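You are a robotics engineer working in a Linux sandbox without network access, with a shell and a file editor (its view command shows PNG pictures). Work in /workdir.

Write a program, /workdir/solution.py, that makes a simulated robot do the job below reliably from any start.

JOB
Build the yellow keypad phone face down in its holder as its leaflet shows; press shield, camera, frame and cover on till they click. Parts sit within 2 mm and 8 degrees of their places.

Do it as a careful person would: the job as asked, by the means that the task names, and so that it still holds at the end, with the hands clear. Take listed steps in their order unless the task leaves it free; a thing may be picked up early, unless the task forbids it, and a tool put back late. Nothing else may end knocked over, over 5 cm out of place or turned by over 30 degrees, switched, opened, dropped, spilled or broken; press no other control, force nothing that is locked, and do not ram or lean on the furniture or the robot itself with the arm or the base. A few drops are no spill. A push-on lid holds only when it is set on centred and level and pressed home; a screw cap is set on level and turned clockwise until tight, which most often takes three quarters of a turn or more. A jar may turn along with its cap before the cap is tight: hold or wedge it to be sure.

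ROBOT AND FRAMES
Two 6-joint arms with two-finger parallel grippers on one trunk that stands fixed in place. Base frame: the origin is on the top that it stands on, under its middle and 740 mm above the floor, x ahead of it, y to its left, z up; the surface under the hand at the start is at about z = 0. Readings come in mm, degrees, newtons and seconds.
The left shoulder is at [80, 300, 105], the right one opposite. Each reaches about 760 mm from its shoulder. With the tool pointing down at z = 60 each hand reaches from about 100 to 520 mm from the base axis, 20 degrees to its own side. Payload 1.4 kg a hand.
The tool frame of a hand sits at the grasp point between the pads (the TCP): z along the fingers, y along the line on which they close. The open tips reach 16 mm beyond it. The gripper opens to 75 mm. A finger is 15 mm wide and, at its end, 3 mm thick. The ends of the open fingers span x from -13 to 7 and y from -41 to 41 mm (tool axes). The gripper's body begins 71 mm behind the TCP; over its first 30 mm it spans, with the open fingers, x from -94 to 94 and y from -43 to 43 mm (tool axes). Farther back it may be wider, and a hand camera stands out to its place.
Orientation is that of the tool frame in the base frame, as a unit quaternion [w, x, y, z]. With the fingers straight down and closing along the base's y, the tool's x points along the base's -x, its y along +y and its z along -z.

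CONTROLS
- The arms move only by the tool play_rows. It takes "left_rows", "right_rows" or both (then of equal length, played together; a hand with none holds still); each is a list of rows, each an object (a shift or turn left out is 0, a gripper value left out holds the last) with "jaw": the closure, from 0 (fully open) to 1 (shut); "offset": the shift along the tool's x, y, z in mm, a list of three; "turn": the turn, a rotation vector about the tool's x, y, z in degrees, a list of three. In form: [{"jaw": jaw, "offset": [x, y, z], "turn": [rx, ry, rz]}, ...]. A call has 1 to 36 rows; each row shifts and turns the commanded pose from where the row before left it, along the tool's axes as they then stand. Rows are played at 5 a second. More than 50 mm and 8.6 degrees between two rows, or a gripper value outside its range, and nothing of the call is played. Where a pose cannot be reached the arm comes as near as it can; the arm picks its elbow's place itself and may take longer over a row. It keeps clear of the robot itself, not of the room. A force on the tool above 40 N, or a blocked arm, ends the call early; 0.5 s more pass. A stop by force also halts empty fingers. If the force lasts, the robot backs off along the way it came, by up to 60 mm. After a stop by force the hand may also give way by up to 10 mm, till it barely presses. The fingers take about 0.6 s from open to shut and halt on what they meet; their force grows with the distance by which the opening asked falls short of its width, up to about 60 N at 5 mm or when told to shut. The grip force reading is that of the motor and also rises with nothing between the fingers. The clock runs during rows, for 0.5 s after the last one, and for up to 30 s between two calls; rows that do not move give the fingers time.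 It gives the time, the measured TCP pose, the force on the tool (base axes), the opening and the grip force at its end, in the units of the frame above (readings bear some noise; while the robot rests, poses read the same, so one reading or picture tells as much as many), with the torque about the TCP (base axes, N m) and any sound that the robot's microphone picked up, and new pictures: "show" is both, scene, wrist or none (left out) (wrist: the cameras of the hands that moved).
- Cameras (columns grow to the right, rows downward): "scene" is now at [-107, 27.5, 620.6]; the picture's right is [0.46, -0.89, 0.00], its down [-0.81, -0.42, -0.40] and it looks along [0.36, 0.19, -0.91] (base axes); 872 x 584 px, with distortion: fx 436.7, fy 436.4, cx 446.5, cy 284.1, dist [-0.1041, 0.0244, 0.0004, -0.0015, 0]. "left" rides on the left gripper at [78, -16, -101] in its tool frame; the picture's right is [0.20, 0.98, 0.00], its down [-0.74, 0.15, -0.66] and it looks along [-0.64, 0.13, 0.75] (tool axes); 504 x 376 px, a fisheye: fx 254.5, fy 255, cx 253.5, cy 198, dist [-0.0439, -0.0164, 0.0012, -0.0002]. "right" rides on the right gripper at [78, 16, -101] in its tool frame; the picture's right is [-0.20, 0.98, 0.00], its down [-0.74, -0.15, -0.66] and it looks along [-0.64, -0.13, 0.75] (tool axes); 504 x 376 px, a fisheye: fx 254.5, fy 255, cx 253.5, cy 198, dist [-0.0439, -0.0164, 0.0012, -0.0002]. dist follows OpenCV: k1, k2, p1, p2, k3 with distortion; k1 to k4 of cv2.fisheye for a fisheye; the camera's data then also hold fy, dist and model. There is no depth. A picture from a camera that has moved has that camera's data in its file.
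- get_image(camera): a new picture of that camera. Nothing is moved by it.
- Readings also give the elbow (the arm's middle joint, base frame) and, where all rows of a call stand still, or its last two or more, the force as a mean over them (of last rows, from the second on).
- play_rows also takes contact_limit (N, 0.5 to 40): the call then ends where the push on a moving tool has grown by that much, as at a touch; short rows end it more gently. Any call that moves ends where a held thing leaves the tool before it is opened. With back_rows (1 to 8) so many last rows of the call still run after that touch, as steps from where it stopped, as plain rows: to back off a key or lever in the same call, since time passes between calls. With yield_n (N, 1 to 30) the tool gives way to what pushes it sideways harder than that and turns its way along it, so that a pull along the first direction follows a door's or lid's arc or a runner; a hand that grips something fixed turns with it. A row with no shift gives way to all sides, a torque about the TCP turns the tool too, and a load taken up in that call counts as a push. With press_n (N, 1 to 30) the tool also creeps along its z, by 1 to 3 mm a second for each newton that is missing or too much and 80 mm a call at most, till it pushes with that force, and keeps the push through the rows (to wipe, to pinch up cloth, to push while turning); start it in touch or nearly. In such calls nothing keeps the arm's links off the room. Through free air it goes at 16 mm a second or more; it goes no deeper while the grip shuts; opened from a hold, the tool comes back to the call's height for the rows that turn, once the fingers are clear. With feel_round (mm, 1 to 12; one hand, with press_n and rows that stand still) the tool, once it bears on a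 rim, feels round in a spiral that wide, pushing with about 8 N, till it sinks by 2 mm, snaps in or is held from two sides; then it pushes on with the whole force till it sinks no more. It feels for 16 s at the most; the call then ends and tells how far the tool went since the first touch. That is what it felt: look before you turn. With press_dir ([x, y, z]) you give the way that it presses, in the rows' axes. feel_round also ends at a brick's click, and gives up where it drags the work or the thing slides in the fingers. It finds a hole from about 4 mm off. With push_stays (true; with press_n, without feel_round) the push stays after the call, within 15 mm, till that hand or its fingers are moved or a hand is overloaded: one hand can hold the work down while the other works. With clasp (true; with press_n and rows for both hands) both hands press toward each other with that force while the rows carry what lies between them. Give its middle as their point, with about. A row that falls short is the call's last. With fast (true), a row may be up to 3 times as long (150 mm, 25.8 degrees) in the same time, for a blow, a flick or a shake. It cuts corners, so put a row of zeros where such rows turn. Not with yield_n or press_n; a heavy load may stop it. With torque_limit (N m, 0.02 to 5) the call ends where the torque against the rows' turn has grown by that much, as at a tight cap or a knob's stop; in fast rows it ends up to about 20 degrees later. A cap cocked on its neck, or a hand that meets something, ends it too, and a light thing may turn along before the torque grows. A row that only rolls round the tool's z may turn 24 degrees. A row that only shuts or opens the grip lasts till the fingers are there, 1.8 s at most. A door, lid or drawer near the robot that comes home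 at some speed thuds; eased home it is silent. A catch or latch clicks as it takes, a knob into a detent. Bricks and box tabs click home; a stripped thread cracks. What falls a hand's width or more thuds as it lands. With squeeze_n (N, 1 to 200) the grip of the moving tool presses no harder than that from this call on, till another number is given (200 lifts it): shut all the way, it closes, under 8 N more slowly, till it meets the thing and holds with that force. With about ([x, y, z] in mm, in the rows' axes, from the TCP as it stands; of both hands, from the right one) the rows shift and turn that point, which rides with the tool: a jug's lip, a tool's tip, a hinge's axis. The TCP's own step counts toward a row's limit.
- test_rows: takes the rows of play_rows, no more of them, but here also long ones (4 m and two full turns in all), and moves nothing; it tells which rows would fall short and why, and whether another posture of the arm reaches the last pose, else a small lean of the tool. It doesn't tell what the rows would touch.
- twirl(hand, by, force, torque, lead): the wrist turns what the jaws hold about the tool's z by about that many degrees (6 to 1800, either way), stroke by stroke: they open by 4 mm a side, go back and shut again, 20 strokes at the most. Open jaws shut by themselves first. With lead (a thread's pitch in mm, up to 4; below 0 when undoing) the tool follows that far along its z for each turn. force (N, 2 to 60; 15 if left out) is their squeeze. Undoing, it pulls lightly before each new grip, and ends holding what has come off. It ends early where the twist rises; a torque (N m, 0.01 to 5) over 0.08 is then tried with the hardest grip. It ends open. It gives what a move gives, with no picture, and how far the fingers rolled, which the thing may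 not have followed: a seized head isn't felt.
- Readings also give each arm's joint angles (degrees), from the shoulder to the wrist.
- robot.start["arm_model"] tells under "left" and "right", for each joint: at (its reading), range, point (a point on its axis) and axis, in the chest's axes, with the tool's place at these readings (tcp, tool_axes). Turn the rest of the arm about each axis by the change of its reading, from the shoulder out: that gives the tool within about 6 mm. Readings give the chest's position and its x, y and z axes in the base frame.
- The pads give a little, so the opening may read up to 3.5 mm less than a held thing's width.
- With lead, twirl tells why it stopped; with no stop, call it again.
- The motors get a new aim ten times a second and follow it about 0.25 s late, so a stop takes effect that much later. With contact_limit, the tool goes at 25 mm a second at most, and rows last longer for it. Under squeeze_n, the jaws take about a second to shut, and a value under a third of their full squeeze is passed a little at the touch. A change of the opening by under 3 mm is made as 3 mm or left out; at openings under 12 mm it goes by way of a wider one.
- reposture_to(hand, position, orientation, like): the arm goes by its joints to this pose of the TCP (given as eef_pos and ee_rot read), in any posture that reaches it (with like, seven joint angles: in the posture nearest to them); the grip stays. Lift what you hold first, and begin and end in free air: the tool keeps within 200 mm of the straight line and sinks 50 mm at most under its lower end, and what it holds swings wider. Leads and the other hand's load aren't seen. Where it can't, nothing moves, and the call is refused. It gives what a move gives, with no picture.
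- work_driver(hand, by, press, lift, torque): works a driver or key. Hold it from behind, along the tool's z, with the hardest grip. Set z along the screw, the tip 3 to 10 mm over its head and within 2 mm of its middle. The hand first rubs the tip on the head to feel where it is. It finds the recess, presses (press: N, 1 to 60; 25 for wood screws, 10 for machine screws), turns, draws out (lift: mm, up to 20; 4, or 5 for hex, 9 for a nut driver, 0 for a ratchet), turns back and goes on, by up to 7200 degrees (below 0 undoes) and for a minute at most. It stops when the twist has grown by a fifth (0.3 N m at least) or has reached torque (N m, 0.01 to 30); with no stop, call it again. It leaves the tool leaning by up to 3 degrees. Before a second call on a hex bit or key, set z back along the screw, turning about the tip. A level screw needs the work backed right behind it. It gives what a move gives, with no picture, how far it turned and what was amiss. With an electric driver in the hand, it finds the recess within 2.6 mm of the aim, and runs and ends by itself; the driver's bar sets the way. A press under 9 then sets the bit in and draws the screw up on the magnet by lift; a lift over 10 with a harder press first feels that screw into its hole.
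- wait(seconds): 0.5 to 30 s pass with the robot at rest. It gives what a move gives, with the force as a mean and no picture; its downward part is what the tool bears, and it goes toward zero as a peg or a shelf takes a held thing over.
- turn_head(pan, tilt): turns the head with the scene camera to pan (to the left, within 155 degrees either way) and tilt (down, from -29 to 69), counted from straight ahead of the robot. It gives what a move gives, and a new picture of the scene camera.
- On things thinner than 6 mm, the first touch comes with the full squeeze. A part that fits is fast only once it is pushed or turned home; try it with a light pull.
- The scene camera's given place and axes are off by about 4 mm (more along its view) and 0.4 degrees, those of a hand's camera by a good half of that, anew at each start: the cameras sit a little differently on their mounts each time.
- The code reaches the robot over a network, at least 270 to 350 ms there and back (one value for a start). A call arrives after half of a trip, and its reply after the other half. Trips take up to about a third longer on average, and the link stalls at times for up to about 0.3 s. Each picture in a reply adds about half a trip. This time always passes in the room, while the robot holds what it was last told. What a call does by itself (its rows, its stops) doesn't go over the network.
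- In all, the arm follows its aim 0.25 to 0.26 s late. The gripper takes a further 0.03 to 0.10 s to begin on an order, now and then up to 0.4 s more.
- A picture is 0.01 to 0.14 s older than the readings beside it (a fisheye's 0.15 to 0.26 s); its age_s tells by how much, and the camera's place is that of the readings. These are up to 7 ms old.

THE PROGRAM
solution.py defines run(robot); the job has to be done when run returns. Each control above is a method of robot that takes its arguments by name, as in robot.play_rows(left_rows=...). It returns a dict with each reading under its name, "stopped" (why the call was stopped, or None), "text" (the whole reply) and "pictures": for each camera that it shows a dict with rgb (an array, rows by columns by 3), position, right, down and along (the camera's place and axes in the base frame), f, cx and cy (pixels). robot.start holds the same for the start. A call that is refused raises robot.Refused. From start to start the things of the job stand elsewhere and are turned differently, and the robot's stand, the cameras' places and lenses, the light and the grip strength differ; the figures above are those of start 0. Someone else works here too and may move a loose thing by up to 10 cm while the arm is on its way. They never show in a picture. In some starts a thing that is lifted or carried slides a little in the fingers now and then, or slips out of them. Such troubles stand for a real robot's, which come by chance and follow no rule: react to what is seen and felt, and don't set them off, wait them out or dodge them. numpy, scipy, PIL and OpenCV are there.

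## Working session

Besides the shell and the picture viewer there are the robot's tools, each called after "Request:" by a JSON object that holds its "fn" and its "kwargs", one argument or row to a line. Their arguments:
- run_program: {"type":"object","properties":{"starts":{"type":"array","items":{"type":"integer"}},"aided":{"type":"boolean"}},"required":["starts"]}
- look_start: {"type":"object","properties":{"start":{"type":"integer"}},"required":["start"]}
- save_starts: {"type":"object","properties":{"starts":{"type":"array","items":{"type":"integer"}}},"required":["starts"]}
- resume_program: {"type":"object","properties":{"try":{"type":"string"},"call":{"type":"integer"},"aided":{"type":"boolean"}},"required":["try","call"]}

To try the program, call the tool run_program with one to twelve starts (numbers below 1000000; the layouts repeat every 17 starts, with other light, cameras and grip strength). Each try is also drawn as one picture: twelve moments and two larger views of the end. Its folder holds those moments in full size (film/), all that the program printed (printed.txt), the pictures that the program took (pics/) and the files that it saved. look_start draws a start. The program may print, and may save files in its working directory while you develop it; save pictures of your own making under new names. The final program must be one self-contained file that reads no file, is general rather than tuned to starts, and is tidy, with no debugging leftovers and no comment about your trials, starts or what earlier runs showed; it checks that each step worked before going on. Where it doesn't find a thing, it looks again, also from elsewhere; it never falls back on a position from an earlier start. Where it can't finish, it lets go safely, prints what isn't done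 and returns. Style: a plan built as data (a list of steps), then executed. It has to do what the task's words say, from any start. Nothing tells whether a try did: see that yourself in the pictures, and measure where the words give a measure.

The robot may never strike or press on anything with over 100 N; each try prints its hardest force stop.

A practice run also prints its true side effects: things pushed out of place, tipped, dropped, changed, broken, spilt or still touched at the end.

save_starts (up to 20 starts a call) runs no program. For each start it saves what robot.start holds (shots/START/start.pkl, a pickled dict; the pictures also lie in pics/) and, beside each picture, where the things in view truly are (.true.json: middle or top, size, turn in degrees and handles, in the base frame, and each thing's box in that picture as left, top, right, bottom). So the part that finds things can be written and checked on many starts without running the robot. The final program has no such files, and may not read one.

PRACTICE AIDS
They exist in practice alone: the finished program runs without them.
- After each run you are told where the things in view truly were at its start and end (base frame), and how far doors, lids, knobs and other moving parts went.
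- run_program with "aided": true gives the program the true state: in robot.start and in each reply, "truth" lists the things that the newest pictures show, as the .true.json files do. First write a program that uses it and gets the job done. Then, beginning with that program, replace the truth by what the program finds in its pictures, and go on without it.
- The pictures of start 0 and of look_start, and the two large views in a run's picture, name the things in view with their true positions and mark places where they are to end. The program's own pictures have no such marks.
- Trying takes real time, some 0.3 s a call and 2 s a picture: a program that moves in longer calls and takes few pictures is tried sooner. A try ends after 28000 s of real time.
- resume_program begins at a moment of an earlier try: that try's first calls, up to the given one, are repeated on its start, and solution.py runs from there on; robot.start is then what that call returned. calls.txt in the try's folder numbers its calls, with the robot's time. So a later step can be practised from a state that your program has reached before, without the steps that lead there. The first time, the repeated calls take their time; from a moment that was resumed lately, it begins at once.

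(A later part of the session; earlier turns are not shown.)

```bash
cd /workdir; ls dev dev/src; wc -l dev/*.py dev/src/*.py
```

```text
dev:
aligned.pkl
an1.py
an2.py
an3.py
base.py
cam.py
data.py
f0.py
fingers.pkl
g1.py
g2.py
g3.py
g4.py
g5.py
g6.py
gn.py
head.py
kin.py
m0.py
m1.py
m2.py
m3.py
mont.py
mos.py
pm.py
pm_1hrack.pkl
pm_2srack.pkl
pm_3holder.pkl
pm_4display.pkl
pm_4lamp.pkl
pm_4shield.pkl
reach.py
src
t.py
v.py
x_collect.py

dev/src:
a_geom.py
b_shape.py
c_vision.py
d_chain.py
   12 dev/an1.py
   14 dev/an2.py
   18 dev/an3.py
   40 dev/base.py
   48 dev/cam.py
   17 dev/data.py
   10 dev/f0.py
   25 dev/g1.py
   13 dev/g2.py
   20 dev/g3.py
   23 dev/g4.py
   25 dev/g5.py
   72 dev/g6.py
   66 dev/gn.py
    5 dev/head.py
   32 dev/kin.py
   25 dev/m0.py
   24 dev/m1.py
   24 dev/m2.py
   36 dev/m3.py
   17 dev/mont.py
   25 dev/mos.py
  101 dev/pm.py
   15 dev/reach.py
    8 dev/t.py
   43 dev/v.py
   84 dev/x_collect.py
   71 dev/src/a_geom.py
   60 dev/src/b_shape.py
  202 dev/src/c_vision.py
   65 dev/src/d_chain.py
 1240 total
```

```bash
cd /workdir/dev; cat src/a_geom.py src/b_shape.py src/c_vision.py src/d_chain.py
```

```text
# ---------------------------------------------------------------- geometry


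def turn(axis, degrees):
    """Rotation matrix about a named axis or a unit vector."""
    vector = np.eye(3)["xyz".index(axis)] if isinstance(axis, str) else np.asarray(axis, float)
    return cv2.Rodrigues(vector * np.radians(degrees))[0]


def rotvec(rotation):
    """Rotation vector in degrees."""
    return Rotation.from_matrix(rotation).as_rotvec(degrees=True)


def pose(position=(0, 0, 0), rotation=None):
    matrix = np.eye(4)
    matrix[:3, 3] = position
    if rotation is not None:
        matrix[:3, :3] = rotation
    return matrix


def flat(x, y, z, yaw=0.0):
    """A level pose."""
    return pose((x, y, z), turn("z", yaw))


def inv(matrix):
    return pose(-matrix[:3, :3].T @ matrix[:3, 3], matrix[:3, :3].T)


def carry(matrix, points):
    return np.asarray(points, float) @ matrix[:3, :3].T + matrix[:3, 3]


def nudge(step):
    """The pose of a small step: shift in mm, then rotation vector in degrees."""
    return pose(step[:3], turn(step[3:], 1.0))


def step_of(matrix):
    return np.r_[matrix[:3, 3], rotvec(matrix[:3, :3])]


def yaw_of(matrix):
    return np.degrees(np.arctan2(matrix[1, 0] - matrix[0, 1], matrix[0, 0] + matrix[1, 1]))


def tilt_of(matrix):
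    return np.degrees(np.arccos(np.clip(abs(matrix[2, 2]), 0, 1)))


def wrap(degrees, period=360.0):
    return (degrees + period / 2) % period - period / 2


def upright(axes):
    """The rotation nearest to three rounded axes."""
    left, _, right = np.linalg.svd(np.array(axes, float).T)
    return left @ right


def skew(v):
    return np.array([[0, -v[2], v[1]], [v[2], 0, -v[0]], [-v[1], v[0], 0]])


def adjoint(matrix):
    """Turns a small step of a pose's frame into the same step of its parent frame."""
    rotation = matrix[:3, :3]
    lever = skew(matrix[:3, 3]) @ rotation * np.pi / 180
    return np.block([[rotation, lever], [np.zeros((3, 3)), rotation]])
# ---------------------------------------------------------------- shapes


def box(x, y, width, length, low, high, colour, radius=0.0):
    """An upright prism over a rectangle, with rounded corners if a radius is given."""
    outline = []
    for quarter, (sx, sy) in enumerate([(1, 1), (-1, 1), (-1, -1), (1, -1)]):
        for angle in np.radians(90 * quarter + np.linspace(0, 90, 5 if radius else 1)):
            outline.append((x + sx * (width / 2 - radius) + radius * np.cos(angle),
                            y + sy * (length / 2 - radius) + radius * np.sin(angle)))
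    return [(np.array(outline), low, high, colour)]


def disc(x, y, diameter, low, high, colour):
    angles = np.linspace(0, 2 * np.pi, 14, endpoint=False)
    return [(np.c_[x + diameter / 2 * np.cos(angles), y + diameter / 2 * np.sin(angles)], low, high, colour)]


def ring(outer, inner):
    """The wall between two outlines that have the same number of corners."""
    (out, low, high, colour), (hole, *_) = outer[0], inner[0]
    return [(np.r_[out, out[:1], hole[:1], hole[::-1]], low, high, colour)]


def guides(x, y, width, length, leg_x, leg_y, thick, low, high, colour):
    """Four corner brackets round a seat."""
    prisms = []
    for sx in (-1, 1):
        for sy in (-1, 1):
            prisms += box(x + sx * (width - leg_x) / 2, y + sy * (length + thick) / 2, leg_x, thick, low, high, colour)
            prisms += box(x + sx * (width + thick) / 2, y + sy * (length - leg_y) / 2, thick, leg_y, low, high, colour)
    return prisms


def moved(prisms, x, y, z, yaw=0.0):
    spin = turn("z", yaw)[:2, :2]
    return [(outline @ spin.T + (x, y), low + z, high + z, colour) for outline, low, high, colour in prisms]


class Shape:
    """Prisms broken into coloured faces, in the order in which a view from above paints them."""

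    def __init__(self, prisms, level):
        self.prisms, self.level = prisms, level
        floors = sorted({high for outline, _, high, _ in prisms if np.ptp(outline, axis=0).min() > 20})
        faces = []
        for order, (outline, low, high, colour) in enumerate(prisms):
            top, side = colour if np.ndim(colour) == 2 else (colour, np.multiply(colour, SIDE_SHADE))
            faces.append(((high, 1, order), np.c_[outline, np.full(len(outline), high)], top, (0, 0, 1)))
            cuts = [low] + [z for z in floors if low < z < high] + [high] if high > low else []
            for z0, z1 in zip(cuts, cuts[1:]):
                for a, b in zip(outline, np.roll(outline, -1, axis=0)):
                    corners = np.array([(*a, z0), (*b, z0), (*b, z1), (*a, z1)])
                    faces.append(((z1, 0, order), corners, side, (b[1] - a[1], a[0] - b[0], 0)))
        faces.sort(key=lambda face: face[0])
        self.points = np.concatenate([face[1] for face in faces])
        self.ends = np.cumsum([0] + [len(face[1]) for face in faces])
        self.colours = [tuple(float(c) for c in face[2]) + (255.0,) for face in faces]
        self.normals = np.array([face[3] for face in faces], float)
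        self.low, self.high = self.points.min(0), self.points.max(0)
# ---------------------------------------------------------------- pictures

OPPONENT = np.array([[0.22, 0.22, 0.22], [0.7, -0.7, 0.0], [0.35, 0.35, -0.7]], np.float32)
FINE = 3


class Picture:
    """One picture with its lens; `hidden` marks the pixels that show nothing of the table."""

    def __init__(self, data):
        self.rgb = np.asarray(data["rgb"], np.float32)
        self.read = pose(data["position"], upright([data["right"], data["down"], data["along"]]))
        self.focal = np.array([data["f"], data.get("fy", data["f"])])
        self.centre = np.array([data["cx"], data["cy"]])
        self.dist = np.array(data["dist"], float)
        self.fisheye = data["model"] == "fisheye"
        self.hidden = np.zeros(self.rgb.shape[:2], np.uint8)
        if self.fisheye:
            rows, columns = np.indices(self.hidden.shape)
            self.hidden[np.hypot(columns - self.centre[0], rows - self.centre[1]) > 0.93 * self.focal[0]] = 1

    def project(self, points):
        """Pixels of points given in the camera's frame."""
        k = self.dist
        if self.fisheye:
            radius = np.hypot(points[..., 0], points[..., 1]) + 1e-9
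            angle = np.minimum(np.arctan2(radius, points[..., 2]), 1.4)
            a2 = angle * angle
            bent = angle * (1 + a2 * (k[0] + a2 * (k[1] + a2 * (k[2] + a2 * k[3]))))
            return points[..., :2] * (bent / radius)[..., None] * self.focal + self.centre
        depth = np.maximum(points[..., 2], 1.0)
        x, y = np.clip(points[..., 0] / depth, -1.6, 1.6), np.clip(points[..., 1] / depth, -1.6, 1.6)
        r2 = x * x + y * y
        bent = 1 + r2 * (k[0] + r2 * (k[1] + r2 * k[4]))
        return np.stack([x * bent + 2 * k[2] * x * y + k[3] * (r2 + 2 * x * x),
                         y * bent + k[2] * (r2 + 2 * y * y) + 2 * k[3] * x * y], -1) * self.focal + self.centre

    def outline(self, points):
        """The pixels covered by the convex hull of points given in the camera's frame."""
        hull = cv2.convexHull((points[:, :2] / np.maximum(points[:, 2:], 1.0)).astype(np.float32))[:, 0]
        edge = np.concatenate([np.linspace(a, b, 8, endpoint=False) for a, b in zip(hull, np.roll(hull, -1, 0))])
        pixels = self.project(np.c_[edge, np.ones(len(edge))])
        return cv2.fillPoly(np.zeros_like(self.hidden), [np.round(pixels * 16).astype(np.int32)], 1, shift=4)


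class Sheet:
    """A rectangle of a level plane in some thing's frame, on which picture and model are compared."""

    def __init__(self, low, high, level, cell):
        self.cell, self.level = cell, level
        self.size = (np.ceil((np.subtract(high[:2], low[:2])) / cell / 4) * 4).astype(int)
        self.origin = (np.add(high[:2], low[:2]) - (self.size - 1) * cell) / 2

    def points(self, stride, rim=0):
        """The middles of blocks of cells."""
        x, y = ((np.arange(-rim, n // stride + rim) * stride + (stride - 1) / 2) * self.cell + o
                for n, o in zip(self.size, self.origin))
        return np.stack(np.broadcast_arrays(x[None, :], y[:, None], self.level), -1)

    def sample(self, picture, thing, hidden=None):
        """The picture laid on the sheet and where it is valid; `thing` is in the camera's frame."""
        pixels = picture.project(carry(thing, self.points(4, rim=1))).astype(np.float32)
        pixels = np.ascontiguousarray(cv2.resize(pixels, None, fx=4, fy=4)[4:-4, 4:-4])
        hidden = picture.hidden if hidden is None else picture.hidden | hidden
        image = cv2.remap(picture.rgb, pixels, None, cv2.INTER_LINEAR, borderMode=cv2.BORDER_REPLICATE)
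        valid = cv2.remap(1 - hidden, pixels, None, cv2.INTER_NEAREST)
        return image, valid.astype(np.float32)

    def paint(self, shape, eye, place=None):
        """The shape as seen from the eye: its colours and how much of each cell it covers."""
        place = np.eye(4) if place is None else place
        points = carry(place, shape.points)
        spots = eye[:2] + (points[:, :2] - eye[:2]) * ((eye[2] - self.level) / (eye[2] - points[:, 2:]))
        spots = np.round((((spots - self.origin) / self.cell + 0.5) * FINE - 0.5) * 16).astype(np.int32)
        facing = np.einsum("ij,ij->i", shape.normals, carry(inv(place), eye) - shape.points[shape.ends[:-1]]) > 0
        canvas = np.zeros((self.size[1] * FINE, self.size[0] * FINE, 4), np.uint8)
        for face in np.flatnonzero(facing):
            cv2.fillPoly(canvas, [spots[shape.ends[face]:shape.ends[face + 1]]], shape.colours[face], shift=4)
        canvas = cv2.resize(canvas, tuple(self.size), interpolation=cv2.INTER_AREA).astype(np.float32)
        return canvas[..., :3], canvas[..., 3] / 255


def blur(image, sigma):
    return cv2.GaussianBlur(image, (0, 0), sigma, borderType=cv2.BORDER_REPLICATE)


def spread(image, weight, sigma):
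    """Local weighted mean of an image."""
    return blur(image * weight[..., None], sigma) / (blur(weight, sigma) + 1e-4)[..., None]


def contrast(image, valid, floor=2.5):
    """Edges of brightness and colour, each scaled to the contrast around it."""
    colours = image @ OPPONENT.T
    band = spread(colours, valid, 0.8) - spread(colours, valid, 3.0)
    energy = blur((band * band).sum(-1) * valid, 3.5) / (blur(valid, 3.5) + 1e-4)
    return band * (valid / np.sqrt(energy + floor * floor))[..., None]


def grow(mask, cells):
    kernel = cv2.getStructuringElement(cv2.MORPH_ELLIPSE, (2 * cells + 1, 2 * cells + 1))
    return cv2.dilate(mask.astype(np.uint8), kernel).astype(bool)


def dress(colours, cover, image, valid, soft):
    """The painted model in the picture's light, before the picture's own background."""
    inside = (cover > 0.99) * valid
    gain = ((image * inside[..., None]).sum((0, 1)) + 200) / ((colours * inside[..., None]).sum((0, 1)) + 200)
    gain = np.clip(gain, gain.mean() / 1.15, gain.mean() * 1.15)
    outside = ~grow(cover > 0.01, 3) * valid
    mean = (image * outside[..., None]).sum((0, 1)) / (outside.sum() + 1e-3)
    ground = spread(image - mean, outside, 4.0) + mean
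    return blur(np.minimum(colours * gain, 255) + ground * (1 - cover[..., None]), soft).astype(np.float32)


def fit(picture, shape, guess, doubt, cell, rounds=6, hidden=None, start=None, window=None):
    """Aligns a shape with the picture.

    `guess` is its pose in the camera's frame and `doubt` the covariance of that guess in its own frame.
    Returns the pose, the information that the picture gave on it, the match and the share in view.
    """
    low, high = (shape.low, shape.high) if window is None else window
    margin = 10 * cell + 0.8 * max(shape.high[2] - shape.level, min(shape.level - shape.low[2], 8))
    sheet = Sheet(np.subtract(low, margin), np.add(high, margin), shape.level, cell)
    blocks = sheet.points(4).reshape(-1, 3)
    thing, firm = guess if start is None else start, np.linalg.inv(doubt)
    for index in range(rounds):
        eye = inv(thing)[:3, 3]
        image, valid = sheet.sample(picture, thing, hidden)
        if index % 3 == 0:
            colours, cover = sheet.paint(shape, eye)
            near = grow(cover > 0.01, 3)
            pixel = np.linalg.norm(eye - (0, 0, shape.level)) / picture.focal[0]
            model = dress(colours, cover, image, valid, max(0.5, 0.9 * pixel / cell))
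        seen, drawn = contrast(image, valid), contrast(model, valid)
        use = near * ~grow(valid < 0.5, 1)
        agree = blur((seen * drawn).sum(-1), 3.0) / np.sqrt(
            blur((seen * seen).sum(-1), 3.0) * blur((drawn * drawn).sum(-1), 3.0) + 1e-2)
        weight = use * (0.03 + np.clip(agree, 0, 1) ** 2)
        gy, gx = np.gradient(drawn, axis=(0, 1))
        error = drawn - seen
        sums = np.stack([(a * b).sum(-1) * weight for a, b in
                         ((gx, gx), (gx, gy), (gy, gy), (gx, error), (gy, error))], -1).astype(np.float32)
        sums = sums.reshape(sheet.size[1] // 4, 4, sheet.size[0] // 4, 4, 5).sum((1, 3)).reshape(-1, 5)
        keep = sums[:, 0] + sums[:, 2] > 1e-4
        sums, spots = sums[keep], blocks[keep]
        motion = np.zeros((len(spots), 3, 6))
        motion[:, :, :3] = np.eye(3)
        motion[:, :, 3:] = np.cross(np.eye(3)[None], spots[:, None]).transpose(0, 2, 1) * np.pi / 180
        slant = (spots - eye)[:, :2] / (spots - eye)[:, 2:]
        flow = (motion[:, :2] - slant[..., None] * motion[:, 2:]) / cell
        information = np.einsum("nia,nij,njb->ab", flow, sums[:, [[0, 1], [1, 2]]], flow, optimize=True) * TRUST
        pull = np.einsum("nia,ni->a", flow, sums[:, 3:]) * TRUST
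        step = np.linalg.solve(information + firm, 1.3 * pull - firm @ step_of(inv(guess) @ thing))
        thing = thing @ nudge(step)
        if index >= 3 and np.abs(flow @ step).max(initial=0) < 0.08:
            break
    power = (drawn * drawn).sum(-1) * use
    match = float((agree * power).sum() / (power.sum() + 1e-3))
    return thing, information, match, float((valid * cover).sum() / (cover.sum() + 1e-3))


def search(picture, shape, guess, reach, yaws, cell, hidden=None, count=1, ground=None, scales=(0.0,)):
    """Slides and turns a shape in its own plane round a guess; the best (match, pose) pairs, best first."""
    radius = np.hypot(*np.maximum(-shape.low, shape.high)[:2]) + 6 * cell
    found = []
    for lift in scales:
        base = guess @ pose((0, 0, lift))
        field = Sheet(np.full(2, -reach - radius), np.full(2, reach + radius), shape.level, cell)
        image, valid = field.sample(picture, base, hidden)
        seen = contrast(image, valid)
        energy = (seen * seen).sum(-1) + 0.35
        eye = inv(base)[:3, 3]
        pixel = np.linalg.norm(eye) / picture.focal[0]
        backdrop = ground if ground is not None else np.median(image[valid > 0], 0) if valid.any() else np.zeros(3)
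        for yaw in yaws:
            corners = carry(flat(0, 0, 0, yaw), shape.points)
            extent = np.minimum(np.abs(corners).max(0) + 5 * cell, radius)
            patch = Sheet(-extent, extent, shape.level, cell)
            colours, cover = patch.paint(shape, eye, flat(0, 0, 0, yaw))
            model = blur((colours + np.multiply(backdrop, 1 - cover[..., None])).astype(np.float32),
                         max(0.4, 0.8 * pixel / cell))
            near = grow(cover > 0.01, 2).astype(np.float32)
            drawn = contrast(model, np.ones_like(near)) * near[..., None]
            power = (drawn * drawn).sum(-1)
            scores = cv2.matchTemplate(seen, drawn, cv2.TM_CCORR) / np.sqrt(
                power.sum() * np.maximum(cv2.matchTemplate(energy, power, cv2.TM_CCORR), 1e-3) / power.sum()
                * (power * power).sum() / power.sum()) / np.sqrt(power.sum() ** 2 / (power * power).sum())
            offset = field.origin - patch.origin
            rows, columns = np.indices(scores.shape)
            x, y = offset[0] + columns * cell, offset[1] + rows * cell
            scores[np.maximum(np.abs(x), np.abs(y)) > reach] = -1
            for _ in range(count):
                best = np.unravel_index(scores.argmax(), scores.shape)
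                found.append((float(scores[best]), base @ flat(x[best], y[best], 0, yaw)))
                scores[np.hypot(x - x[best], y - y[best]) < radius / 2] = -1
    found.sort(key=lambda pair: -pair[0])
    distinct = []
    for score, thing in found:
        if all(np.linalg.norm(thing[:3, 3] - other[:3, 3]) > radius / 2 for _, other in distinct):
            distinct.append((score, thing))
    return distinct[:count]
# ---------------------------------------------------------------- kinematics

TIP = 16.0                               # mm from the TCP to the finger ends
DOWN = np.diag([-1.0, 1.0, -1.0])        # fingers down, closing along y, camera on the near side


def hand_pose(tips, yaw, pitch=0.0):
    """The TCP pose with the finger ends at a point, turned by yaw and leaning away from the camera by pitch."""
    return pose(tips, turn("z", yaw) @ turn("y", -pitch) @ DOWN) @ pose((0, 0, -TIP))


class Chain:
    """Forward and inverse kinematics of one arm."""

    def __init__(self, start, side):
        model = start["arm_model"][side]
        chest = pose(start["chest position"], upright(start["chest axes"]))
        self.joints = [index for index, axis in enumerate(model["axis"]) if any(axis)]
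        self.rest = np.array(model["at"])[self.joints]
        self.limits = np.array(model["range"])[self.joints]
        self.points = carry(chest, np.array(model["point"])[self.joints])
        axes = np.array(model["axis"])[self.joints] @ chest[:3, :3].T
        self.axes = axes / np.linalg.norm(axes, axis=1, keepdims=True)
        self.tool = chest @ pose(model["tcp"], upright(model["tool_axes"]))

    def forward(self, angles):
        """The TCP pose, and each joint's axis and a point on it."""
        link, axes, points = np.eye(4), [], []
        for axis, point, angle in zip(self.axes, self.points, angles - self.rest):
            axes.append(link[:3, :3] @ axis)
            points.append(carry(link, point))
            spin = turn(axis, angle)
            link = link @ pose(point - spin @ point, spin)
        return link @ self.tool, np.array(axes), np.array(points)

    def tcp(self, angles):
        return self.forward(angles)[0]

    def jacobian(self, angles, frame=np.eye(4)):
        """The small step, in its own axes, that a frame fixed to the tool takes for a degree of each joint."""
        tcp, axes, points = self.forward(angles)
        place = tcp @ frame
        shifts = np.cross(axes, place[:3, 3] - points) * np.pi / 180
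        return np.vstack([(shifts @ place[:3, :3]).T, (axes @ place[:3, :3]).T])

    def solve(self, goal, angles=None):
        """Joint angles for a TCP pose whatever their limits, or None."""
        if angles is None:
            bearing = np.degrees(np.arctan2(*(goal[:2, 3] - self.points[0, :2])[::-1]))
            swing = (bearing - yaw_of(self.tool @ pose(rotation=DOWN))) * self.axes[0, 2]
            roll = wrap(yaw_of(goal @ pose(rotation=DOWN)) - bearing) * self.axes[-1, 2]
            angles = self.rest + (swing, 0, 20, -20, 0, roll)
        weights = np.array([1, 1, 1, 3, 3, 3])
        for _ in range(25):
            error = step_of(inv(self.tcp(angles)) @ goal) * weights
            if np.abs(error).max() < 0.02:
                return angles
            slope = self.jacobian(angles) * weights[:, None]
            change = np.linalg.solve(slope.T @ slope + 0.02 * np.eye(6), slope.T @ error)
            angles = angles + change * min(1, 25 / np.abs(change).max())
        return None

    def room(self, angles):
        """Degrees left to the nearest end of a joint."""
        return -99.0 if angles is None else np.minimum(angles - self.limits[:, 0], self.limits[:, 1] - angles).min()
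```

```bash
cd /workdir/dev; cat head.py x_collect.py v.py pm.py
```

```text
import cv2
import numpy as np
from scipy.spatial.transform import Rotation
import pickle, time
SIDE_SHADE=0.65; TRUST=1.0
LOG=[]
def slim(o):
    d={k:v for k,v in o.items() if k not in('pictures',)}
    d['pictures']={c:dict(p,rgb=cv2.imencode('.png',np.asarray(p['rgb']))[1].tobytes()) for c,p in (o.get('pictures') or {}).items()}
    return d
DRAG=np.array([0.35,0.65,0.42,0.4,0.5,0.5]); SAG=np.array([0,0.2,0,0,0,0])
class Arm:
    def __init__(s,robot,side):
        s.robot,s.side=robot,side; s.chain=Chain(robot.start,side); s.note(robot.start); s.aim=s.angles.copy()
    def note(s,o):
        s.reply=o; a=np.array(o[s.side+'_joint angles'])[s.chain.joints]
        e=carry(inv(s.chain.tcp(a)),o[s.side+'_eef_pos']); s.angles=a+np.linalg.pinv(s.chain.jacobian(a)[:3])@e
    def rows(s,path):
        rows=[]; here=s.chain.tcp(s.aim)
        for q in path:
            there=s.chain.tcp(q); st=step_of(inv(here)@there); rows.append({'offset':st[:3].tolist(),'turn':st[3:].tolist()}); here=there
        return rows
    def path(s,goal,mm=42,deg=7.5):
        n=1
        while True:
            path=[s.aim+(goal-s.aim)*(i+1)/n for i in range(n)]
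            if all(np.linalg.norm(r['offset'])<mm and np.linalg.norm(r['turn'])<deg for r in s.rows(path)): return path
            n+=1+n//4
    def go(s,T,tag,jaw=None,show=False,relax=True,hold=1):
        q=s.chain.solve(T)
        if s.chain.room(q)<2: print('skip',tag); return False
        way=np.sign(q-s.angles)*(np.abs(q-s.angles)>0.08); edge=q-SAG+way*DRAG
        path=s.path(edge)+[edge]*hold+([q-SAG] if relax else [])
        rows=s.rows(path); before=s.angles.copy()
        if jaw is not None: rows[0]['jaw']=jaw
        if len(rows)>36: print('long',tag); return False
        if 'every row is in reach' not in s.robot.test_rows(**{s.side+'_rows':rows})['text']: print('blocked',tag,s.side); return False
        o=s.robot.play_rows(**{s.side+'_rows':rows},**({'show':'wrist'} if show else {})); s.note(o); s.aim=path[-1]
        bad=bool(o['stopped']) or 'out of reach' in o['text']
        LOG.append(dict(tag=tag,side=s.side,goal=q,edge=edge,before=before,angles=s.angles.copy(),bad=bad,o=slim(o),n=len(rows)))
        if bad: s.aim=s.angles.copy(); print('BAD',tag,o['stopped'])
        return True
def run(robot):
    t0=time.time(); rng=np.random.default_rng(int(robot.start['left_eef_pos'][0]*10))
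    A={s:Arm(robot,s) for s in('left','right')}; sg={'left':1,'right':-1}
    T={t['name']:t for t in robot.start['truth']}
    def learn(o):
        for t in o.get('truth') or []: T[t['name']]=t
    def park(s): A[s].go(hand_pose((235,sg[s]*420,170),sg[s]*30),'park',show=False)
    for s in A: park(s)
    for pan,tilt in((20,60),(-15,60)):
        o=robot.turn_head(pan=pan,tilt=tilt); learn(o); LOG.append(dict(tag='scene',side='scene',o=slim(o)))
    for s in A:
        a=A[s]; z=100 if s=='left' else 118
        for x,y,pitch in ((215,330,0),(400,300,10),(400,90,15),(205,70,0)):
            if a.go(hand_pose((x,sg[s]*y,z),0,pitch),'survey',show=True): learn(a.reply)
        park(s)
    hy=T['front shell']['centre'][1]; hold=np.array([350,165,28.] if hy>200 else [350,-30,28.] if hy>80 else [365,-130,28.])
    def option(p,yaws,sides):
        for pitch in(0,5,10,15,20,25):
            for s in sides:
                for y in yaws:
                    if all(A[s].chain.room(A[s].chain.solve(hand_pose(p+(0,0,h),y,pitch)))>3 for h in(15,50)): return s,y,pitch
    cur=[None]
    def visit(name,p,yaws,sides,heights=(45,18)):
        r=option(p,yaws,sides)
        if r is None: print('no way',name); return
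        s,y,pitch=r; a=A[s]
        if cur[0] not in(None,s):
            b=A[cur[0]]; b.go(pose((0,0,60))@b.chain.tcp(b.angles),'up'); park(cur[0])
        else:
            z=a.chain.tcp(a.angles)[2,3]
            if z<80: a.go(pose((0,0,80-z))@a.chain.tcp(a.angles),'up')
        cur[0]=s
        for h in heights:
            if not a.go(hand_pose(p+(0,0,h)+rng.normal(size=3)*[3,3,0],y+rng.normal()*2,pitch),name,jaw=float(rng.uniform(0.1,0.8)),show=True): break
    top=lambda n:np.array([*T[n]['centre'][:2],T[n]['foot_top_z'][1]],float)
    for n in('battery cover','inner frame','circuit board','front shell'):
        if n in T: visit(n,top(n),[T[n]['yaw']+90],['left','right'],(20,))
    visit('holder',hold,[0],['left'],(55,22)); visit('holder',hold,[-70],['left'],(25,))
    loose=[n for n in('display module','shield can','torch lamp') if n in T]
    for n in sorted(loose,key=lambda n:-T[n]['centre'][1]):
        ys=sorted(wrap(T[n]['yaw']+90*np.arange(4)),key=abs); sides=['left','right'] if T[n]['centre'][1]>0 else['right','left']
        visit(n,top(n),ys[:3],sides,(60,22)); visit(n,top(n),ys[1:3],sides,(25,))
    for n in('rubber keypad','blue earpiece','square camera','vibration motor','ringer speaker','sim card','green battery'):
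        if n in T: visit(n,top(n),[T[n]['yaw']+90],['left','right'] if hy>200 else['right'],(20,))
    if hy<200: visit('holder',hold,[0],['right'],(55,22)); visit('holder',hold,[80],['right'],(25,))
    print('real',time.time()-t0,'sim',LOG[-1]['o']['time'])
    pickle.dump((LOG,slim(robot.start),T),open('log.pkl','wb'))
import numpy as np, cv2, pickle, glob, json, time
from scipy.spatial.transform import Rotation
from cam import tile, save
SIDE_SHADE=0.65; TRUST=1.0
for f in ('a_geom','b_shape','c_vision'): exec(open(f'/workdir/dev/src/{f}.py').read())
np.set_printoptions(linewidth=200,suppress=True,precision=2)
RUNS={'003':1,'004':10,'005':13,'006':7}
def quat_R(q): return Rotation.from_quat([q[1],q[2],q[3],q[0]]).as_matrix()
def crude_fingers(p,side,w):
    cam=np.array([78,-16 if side=='left' else 16,-101.]); s=1 if side=='left' else -1
    T=inv(pose(cam,upright([[0.2*s,0.98,0],[-0.74,0.15*s,-0.66],[-0.64,0.13*s,0.75]])))
    for sg in(-1,1):
        pts=[(x,sg*(w/2+y),z) for z,xs,ys in((18,(-6,6),(-2,5)),(-55,(-40,28),(-2,24)),(-80,(-40,28),(-2,26))) for x in xs for y in ys]
        p.hidden|=p.outline(carry(T,pts))
    p.hidden[285:,70:440]=1
def views(run):
    log=pickle.load(open(glob.glob(f'/workdir/runs/{run}_*/log.pkl')[0],'rb'))
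    out=[]
    for tag,side,cp,cR,o in log:
        if o.get('pictures') and side in o['pictures']:
            c=Picture(o['pictures'][side]); c.tag=tag; c.side=side; c.o={k:v for k,v in o.items() if k not in('pictures','truth')}; c.cp=cp;c.cR=cR; c.run=run; c.i=len(out); out.append(c)
            c.hid0=c.hidden.copy()
            crude_fingers(c,side,o[side+'_width'])
    return out
def truth(st):
    d={}
    for c in ['scene','left','right']:
        for t in json.load(open(f'/workdir/shots/{st}/pics/000_{c}.true.json'))['things']: d[t['name']]=t
    return d
def tpose(t): return flat(*t['centre'][:2],t['foot_top_z'][0],t['yaw'])
def D(*s): return np.diag(np.array(s,float)**2)
exec(open('/workdir/dev/src/d_chain.py').read())
def unslim(p): return dict(p,rgb=cv2.imdecode(np.frombuffer(p['rgb'],np.uint8),1)) if isinstance(p['rgb'],bytes) else p
def views2(folder,scene=False):
    LOG,start,T=pickle.load(open(f'/workdir/runs/{folder}/log.pkl','rb')); out=[]
    for e in LOG:
        for cam,d in e['o']['pictures'].items():
            if (cam=='scene')!=scene: continue
            c=Picture(unslim(d)); c.tag=e['tag']; c.side=cam; c.o={k:v for k,v in e['o'].items() if k!='pictures'}; c.run=folder; c.i=len(out); c.e={k:v for k,v in e.items() if k!='o'}; c.hid0=c.hidden.copy()
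            if not scene: crude_fingers(c,cam,c.o[cam+'_width'])
            out.append(c)
    return out,start,T
S8=[0,1,2,3,4,5,6,8,10,12,13,14]
from v import *
import os
P0=dict(
 # housing rack
 hr_rail_y=44,hr_rail_w=6,hr_rail_l=332,hr_z=6,hr_top=13,
 sh_r=7.5,sh_rim=5.8,sh_wall=1.4,sh_floor=1.5,sh_wy=21.5,sh_ww=35,sh_wl=44,sh_wz=1.5,sh_ky=-32,sh_kw=40,sh_kl=42,sh_px=18,sh_py1=57.5,sh_py2=-60,sh_pd=4.5,sh_pz=6,sh_slot=55,sh_gz=3.5,sh_tabx=25,sh_tabz=8,sh_tab1=37,sh_tab2=-42,
 bo_z=1.2,bo_lx=-16,bo_ly=53.3,bo_cx=0,bo_cy=53.5,bo_mx=-16,bo_my=33.5,bo_sx=7,bo_sy=33.5,bo_ix=0,bo_iy=-9.5,bo_px=2,bo_py=-52,bo_pad=4.5,bo_gz=2,bo_gap=0.7,bo_gt=1.1,bo_leg=3,bo_chip=0.8,bo_h1x=18,bo_h1y=57.5,bo_h2x=-18,bo_h2y=-60,bo_ig=1.2,
 fr_r=7.5,fr_rim=4,fr_top=8.5,fr_y1=21.5,fr_y2=-39,fr_in=2,fr_hw=50,fr_h1=13,fr_h2=-32,fr_deck=3,fr_by=-8.5,fr_gz=6,fr_lx=-16,fr_ly=54,fr_cx=0,fr_cy=54,fr_ld=6,fr_cd=7.5,fr_gx=2,fr_gy=-52,fr_gp=4,fr_gl=12,fr_tx=9,fr_ty=20.5,
 co_r=7.5,co_top=6.8,co_lx=-16,co_ly=54,co_cx=0,co_cy=54,co_ld=6,co_cd=7.5,co_gx=2,co_gy=-52,co_gp=4,co_gl=12,
 # small rack
 sr_z=6,sr_top=13,sr_f=0.8,sr_x1=-35,sr_x2=42,ke_y=-90,di_y=-8,ba_y=78,ea_y=-112,sd_y=-76,ca_y=-37,la_y=0,mo_y=38,sp_y=78,si_y=116,
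 ke_z=5,ke_ry=16,ke_ro=11,ke_ri=6,ke_dx=13.5,ke_d0=6,ke_dy=7.5,ke_dd=4,
 ba_z=5,ba_s=4,ba_tx=9,ba_ty=3,ea_z=4,ea_w=10,ea_l=5,ca_z=4,ca_d=5.5,mo_z=5,mo_w=4,mo_l=9,sp_z=4.8,sp_o=12,sp_i=7,si_z=0.9,si_x=-7,si_w=8,si_l=12,si_cut=3,
 ho_z=22,ho_w=68,ho_l=146,ho_gz=3,ho_gap=0.6,ho_gt=1.5,ho_lx=20,ho_ly=20,ho_my=70.5,ho_mw=16,ho_ml=5,ho_ey=83,ho_ew=20,ho_el=20,ho_ez=3,ho_sd=8,ho_sy=83,
 di_z=3.6,di_tw=22,di_tl=15,di_ty=-18.5,di_gy=-14,di_gw=16,di_gl=3,
 sd_z=3.6,sd_dx=4.2,sd_dy=4.2,sd_dd=1.6,la_z=3.2,la_d=5.5,
)
P0.update(width=75,fi_y=0)
for a,vals in(('n',(-4,-4.5,-5.5,-8,-13,-20)),('f',(4,6,9,14,22,32)),('a',(2,2.8,4,6.5,11,17)),('b',(2,2.8,4,6.5,11,17))):
    for i,v in enumerate(vals): P0['fi_%s%d'%(a,i)]=v
C0=dict(finger=(42,42,43),wood=(185,160,125),woodside=(120,100,78),rail=(200,175,140),yellow=(205,155,25),yside=(140,100,12),yguide=(170,125,15),window=(20,20,20),pin=(170,165,150),slot=(90,60,10),
 green=(35,110,60),gside=(25,70,40),black=(20,24,20),gold=(215,175,60),chip=(55,55,55),silver=(160,170,160),hole=(40,30,15),smd=(210,210,200),
 grey=(66,68,72),greyside=(40,42,45),deck=(55,56,60),lens=(20,20,20),torch=(230,220,190),grille=(40,40,42),ygrille=(90,65,15),contact=(150,110,40),
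 pad=(175,177,180),padside=(115,116,118),key=(25,25,28),bat=(40,125,65),batside=(25,80,42),battop=(25,25,22),text=(120,170,130),blue=(35,75,170),blueside=(22,48,110),metal=(180,180,175),cam=(35,35,38),camlens=(40,50,85),red=(190,45,35),redside=(120,30,22),spk=(35,35,35),cone=(55,55,55),spkring=(200,150,50),white=(205,205,200),whiteside=(130,130,128),purple=(100,40,130),
 steel=(185,187,187),steelside=(55,80,110),sguide=(110,112,112),mark=(200,55,50),screw=(150,150,150),disp=(160,160,155),dispside=(80,80,80),orange=(195,95,25),strip=(140,110,25),can=(160,160,155),dot=(50,50,48),lamp=(175,175,170),lampside=(110,110,108),led=(185,160,45))
def holed(x,y,w,l,r,hx,hy,hw,hl,lo,hi,c): return ring(box(x,y,w,l,lo,hi,c,r),box(hx,hy,hw,hl,lo,hi,c,0.01))
def build(P,C):
    globals().update(P); c=type('c',(),C); M={}
    Y=(c.yellow,c.yside); W=(c.wood,c.woodside); G=(c.grey,c.greyside); K=(c.black,c.black); YG=(c.yguide,c.yside)
    s=holed(0,0,56-2*sh_wall,134-2*sh_wall,sh_r-sh_wall,0,sh_ky,sh_kw,sh_kl,0,sh_floor,Y)+ring(box(0,0,56,134,0,sh_rim,Y,sh_r),box(0,0,56-2*sh_wall,134-2*sh_wall,0,sh_rim,Y,sh_r-sh_wall))
    s+=box(0,sh_wy,sh_ww,sh_wl,max(sh_wz,sh_floor),max(sh_wz,sh_floor),c.window)+box(0,sh_slot,10,1.2,sh_floor,sh_floor,c.slot)
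    for x in(-sh_px,sh_px):
        for y in(sh_py1,sh_py2): s+=disc(x,y,sh_pd,sh_floor,sh_pz,Y)
    s+=disc(sh_px,sh_py1,2,sh_pz,9,c.pin)+disc(-sh_px,sh_py2,2,sh_pz,9,c.pin)
    s+=guides(0,sh_slot,17.4,9.4,3,3,1.1,sh_floor,sh_gz,YG)+guides(0,sh_wy,43.4,53.4,7,7,1.1,sh_floor,sh_gz,YG)+guides(0,sh_ky,46.4,48.4,7,7,1.1,sh_floor,sh_gz,YG)
    for x in(-sh_tabx,sh_tabx):
        for y in(sh_tab1,sh_tab2): s+=box(x,y,1.1,11,sh_floor,sh_tabz,YG)
    M['shell']=s
    z=bo_z; b=box(0,0,48,125,0,z,(c.green,c.gside))+box(bo_sx,bo_sy,12,10,z,z+bo_chip,(c.chip,c.chip))
    for x,y,w,l in((bo_lx,bo_ly,8,8),(bo_cx,bo_cy,9,9),(bo_mx,bo_my,7,15),(bo_px,bo_py,22,15),(bo_sx,bo_sy,26,18)):
        b+=guides(x,y,w+2*bo_gap,l+2*bo_gap,bo_leg,bo_leg,bo_gt,z,z+bo_gz,K)
        if w<26: b+=box(x,y,bo_pad,bo_pad,z,z,c.gold)
    b+=guides(bo_ix,bo_iy,25+2*bo_gap,15+2*bo_gap,4.5,4.5,1.3,z,z+bo_ig,c.silver)
    for x in(-7,0):
        for y in(-3,0,3): b+=box(bo_ix+x,bo_iy+y,2.6,1.6,z,z,c.gold)
    for x,y in((bo_h1x,bo_h1y),(bo_h2x,bo_h2y)): b+=disc(x,y,4.8,z,z,c.gold)+disc(x,y,2.8,z,z,c.hole)
    M['board']=b
    f=holed(0,0,56,134,fr_r,0,(fr_y1+fr_y2)/2,fr_hw,fr_y1-fr_y2,0,fr_rim,G)
    f+=box(0,(fr_y1+fr_h1)/2,fr_hw,fr_y1-fr_h1,fr_deck-1,fr_deck,(c.deck,c.greyside))+box(0,(fr_y2+fr_h2)/2,fr_hw,fr_h2-fr_y2,fr_deck-1,fr_deck,(c.deck,c.greyside))
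    for y0,sg in((fr_y1,1),(fr_y2,-1)):
        (o,lo,hi,col),=box(0,0,56-2*fr_in,134-2*fr_in,fr_rim,fr_top,G,fr_r-fr_in); o=o.copy(); far=o[:,1]*sg<0
        o[far,1]=y0; o[far,0]=np.sign(o[far,0])*(28-fr_in); f+=[(o,lo,hi,col)]
    f+=guides(0,fr_by,39.4,57.4,8,8,1.1,fr_deck,fr_gz,(c.deck,c.greyside))
    f+=disc(fr_lx,fr_ly,fr_ld,fr_top,fr_top,c.torch)+disc(fr_cx,fr_cy,fr_cd,fr_top,fr_top,c.lens)
    for i in range(-2,3): f+=box(fr_gx+i*fr_gp,fr_gy,1.2,fr_gl,fr_top,fr_top,c.grille)
    for i in(-1,0,1): f+=box(fr_tx+3.5*i,fr_ty,1.8,1.2,fr_deck+1,fr_deck+3.5,(c.contact,c.contact))
    M['frame']=f
    v=box(0,0,56,134,0,co_top,Y,co_r)+disc(co_lx,co_ly,co_ld,co_top,co_top,c.torch)+disc(co_cx,co_cy,co_cd,co_top,co_top,c.lens)
    for i in range(-2,3): v+=box(co_gx+i*co_gp,co_gy,1.2,co_gl,co_top,co_top,c.ygrille)
    M['cover']=v
    M['hrack0']=box(0,0,340,160,0,hr_z,W)+sum([box(0,y,hr_rail_l,hr_rail_w,hr_z,hr_top,(c.rail,c.woodside)) for y in(-hr_rail_y,hr_rail_y)],[])
    M['hrack']=M['hrack0']+sum([moved(M[k],x,0,13) for k,x in(('shell',129),('board',43),('frame',-43),('cover',-129))],[])
    k=box(0,0,45,47,0,ke_z,(c.pad,c.padside))+disc(0,ke_ry,ke_ro,ke_z,ke_z,c.key)+disc(0,ke_ry,ke_ri,ke_z,ke_z,c.pad)
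    for i in(-1,0,1):
        for j in range(4): k+=disc(i*ke_dx,ke_d0-j*ke_dy,ke_dd,ke_z,ke_z,c.key)
    M['keypad']=k
    M['battery']=box(0,0,38,56,0,ba_z,(c.bat,c.batside))+box(0,28-ba_s/2,38,ba_s,ba_z,ba_z,c.battop)+sum([box(ba_tx+3.5*i,28-ba_s/2,2,3,ba_z,ba_z,c.contact) for i in(-1,0,1)],[])+box(0,ba_ty+2.5,18,2.5,ba_z,ba_z,c.text)+box(0,ba_ty-2.5,28,2.5,ba_z,ba_z,c.text)
    M['earpiece']=box(0,0,16,8,0,ea_z,(c.blue,c.blueside))+box(0,0,ea_w,ea_l,ea_z,ea_z,c.metal)
    M['camera']=box(0,0,9,9,0,ca_z,(c.cam,c.cam))+disc(0,0,ca_d,ca_z,ca_z,c.camlens)
    M['motor']=box(0,0,7,15,0,mo_z,(c.red,c.redside))+box(0,0,mo_w,mo_l,mo_z,mo_z,c.metal)
    M['speaker']=box(0,0,22,15,0,sp_z,(c.spk,c.spk))+disc(0,0,sp_o,sp_z,sp_z,c.spkring)+disc(0,0,sp_i,sp_z,sp_z,c.cone)
    M['sim']=[(np.array([(12.5,7.5),(-12.5,7.5),(-12.5,-7.5),(12.5-si_cut,-7.5),(12.5,si_cut-7.5)]),0,si_z,(c.white,c.whiteside))]+box(si_x,0,si_w,si_l,si_z,si_z,c.purple)
    M['display']=box(0,0,42,52,di_z-0.7,di_z,(c.disp,c.dispside))+box(0,di_ty,di_tw,di_tl,di_z,di_z,c.orange)+box(0,di_gy,di_gw,di_gl,di_z,di_z,c.strip)
    M['shield']=box(0,0,26,18,sd_z-0.7,sd_z,(c.can,c.dispside))+sum([disc(i*sd_dx,j*sd_dy,sd_dd,sd_z,sd_z,c.dot) for i in range(-2,3) for j in(-1,0,1)],[])
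    M['lamp']=box(0,0,8,8,0,la_z,(c.lamp,c.lampside))+disc(0,0,la_d,la_z,4,(c.led,c.led))
    r=box(0,0,136,270,0,sr_z,W); M['srack0']=r
    for n,x,y,w,l in(('keypad',sr_x1,ke_y,45,47),('display',sr_x1,di_y,42,52),('battery',sr_x1,ba_y,38,56),('earpiece',sr_x2,ea_y,16,8),('shield',sr_x2,sd_y,26,18),('camera',sr_x2,ca_y,9,9),('lamp',sr_x2,la_y,8,8),('motor',sr_x2,mo_y,7,15),('speaker',sr_x2,sp_y,22,15),('sim',sr_x2,si_y,25,15)):
        r=r+box(x,y,w*sr_f,l*sr_f,sr_z,sr_top,(c.rail,c.woodside))
        if n not in('display','shield','lamp'): r=r+moved(M[n],x,y,13)
    M['srack']=r
    S=(c.steel,c.steelside)
    h=box(0,0,ho_w,ho_l,0,ho_z,S)+box(0,ho_my,ho_mw,ho_ml,ho_z,ho_z,c.mark)+guides(0,0,56+2*ho_gap,134+2*ho_gap,ho_lx,ho_ly,ho_gt,ho_z,ho_z+ho_gz,(c.steel,c.sguide))
    for sg in(-1,1): h+=box(0,sg*ho_ey,ho_ew,ho_el,0,ho_ez,S)+disc(0,sg*ho_sy,ho_sd,ho_ez,ho_ez+1.5,(c.screw,c.sguide))
    M['holder']=h
    HS=[0,6,14,26,40,56]; fg=[]
    for sg in(-1,1):
        for h0 in np.arange(0,56,1.0):
            n,f_,tn,tf=(np.interp(h0+0.5,HS,[P['fi_%s%d'%(a,i)] for i in range(6)]) for a in 'nfab')
            o=np.array([(n,0),(f_,0),(f_,tf),(n,tn)])+(0,P['width']/2+fi_y); o=o if sg>0 else (o*(1,-1))[::-1]
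            fg.append((o,h0,h0+1,(c.finger,c.finger)))
    M['fingers']=fg
    return M
def load_model():
    P,C=dict(P0),dict(C0)
    for f in sorted(glob.glob('/workdir/dev/pm_*.pkl')):
        p,c=pickle.load(open(f,'rb')); P.update({k:v for k,v in p.items() if k in P}); C.update({k:v for k,v in c.items() if k in C})
    return P,C
def show(p,shape,T,cell=0.5,window=None):
    lo,hi=window or (shape.low-8,shape.high+8)
    sh=Sheet(np.array(lo),np.array(hi),shape.level,cell); im,val=sh.sample(p,T); c,cv=sh.paint(shape,inv(T)[:3,3])
    return np.hstack([(im*(0.4+0.8*val[...,None]))[::-1],dress(c,cv,im,val,0.45/cell)[::-1]*1.2])
```

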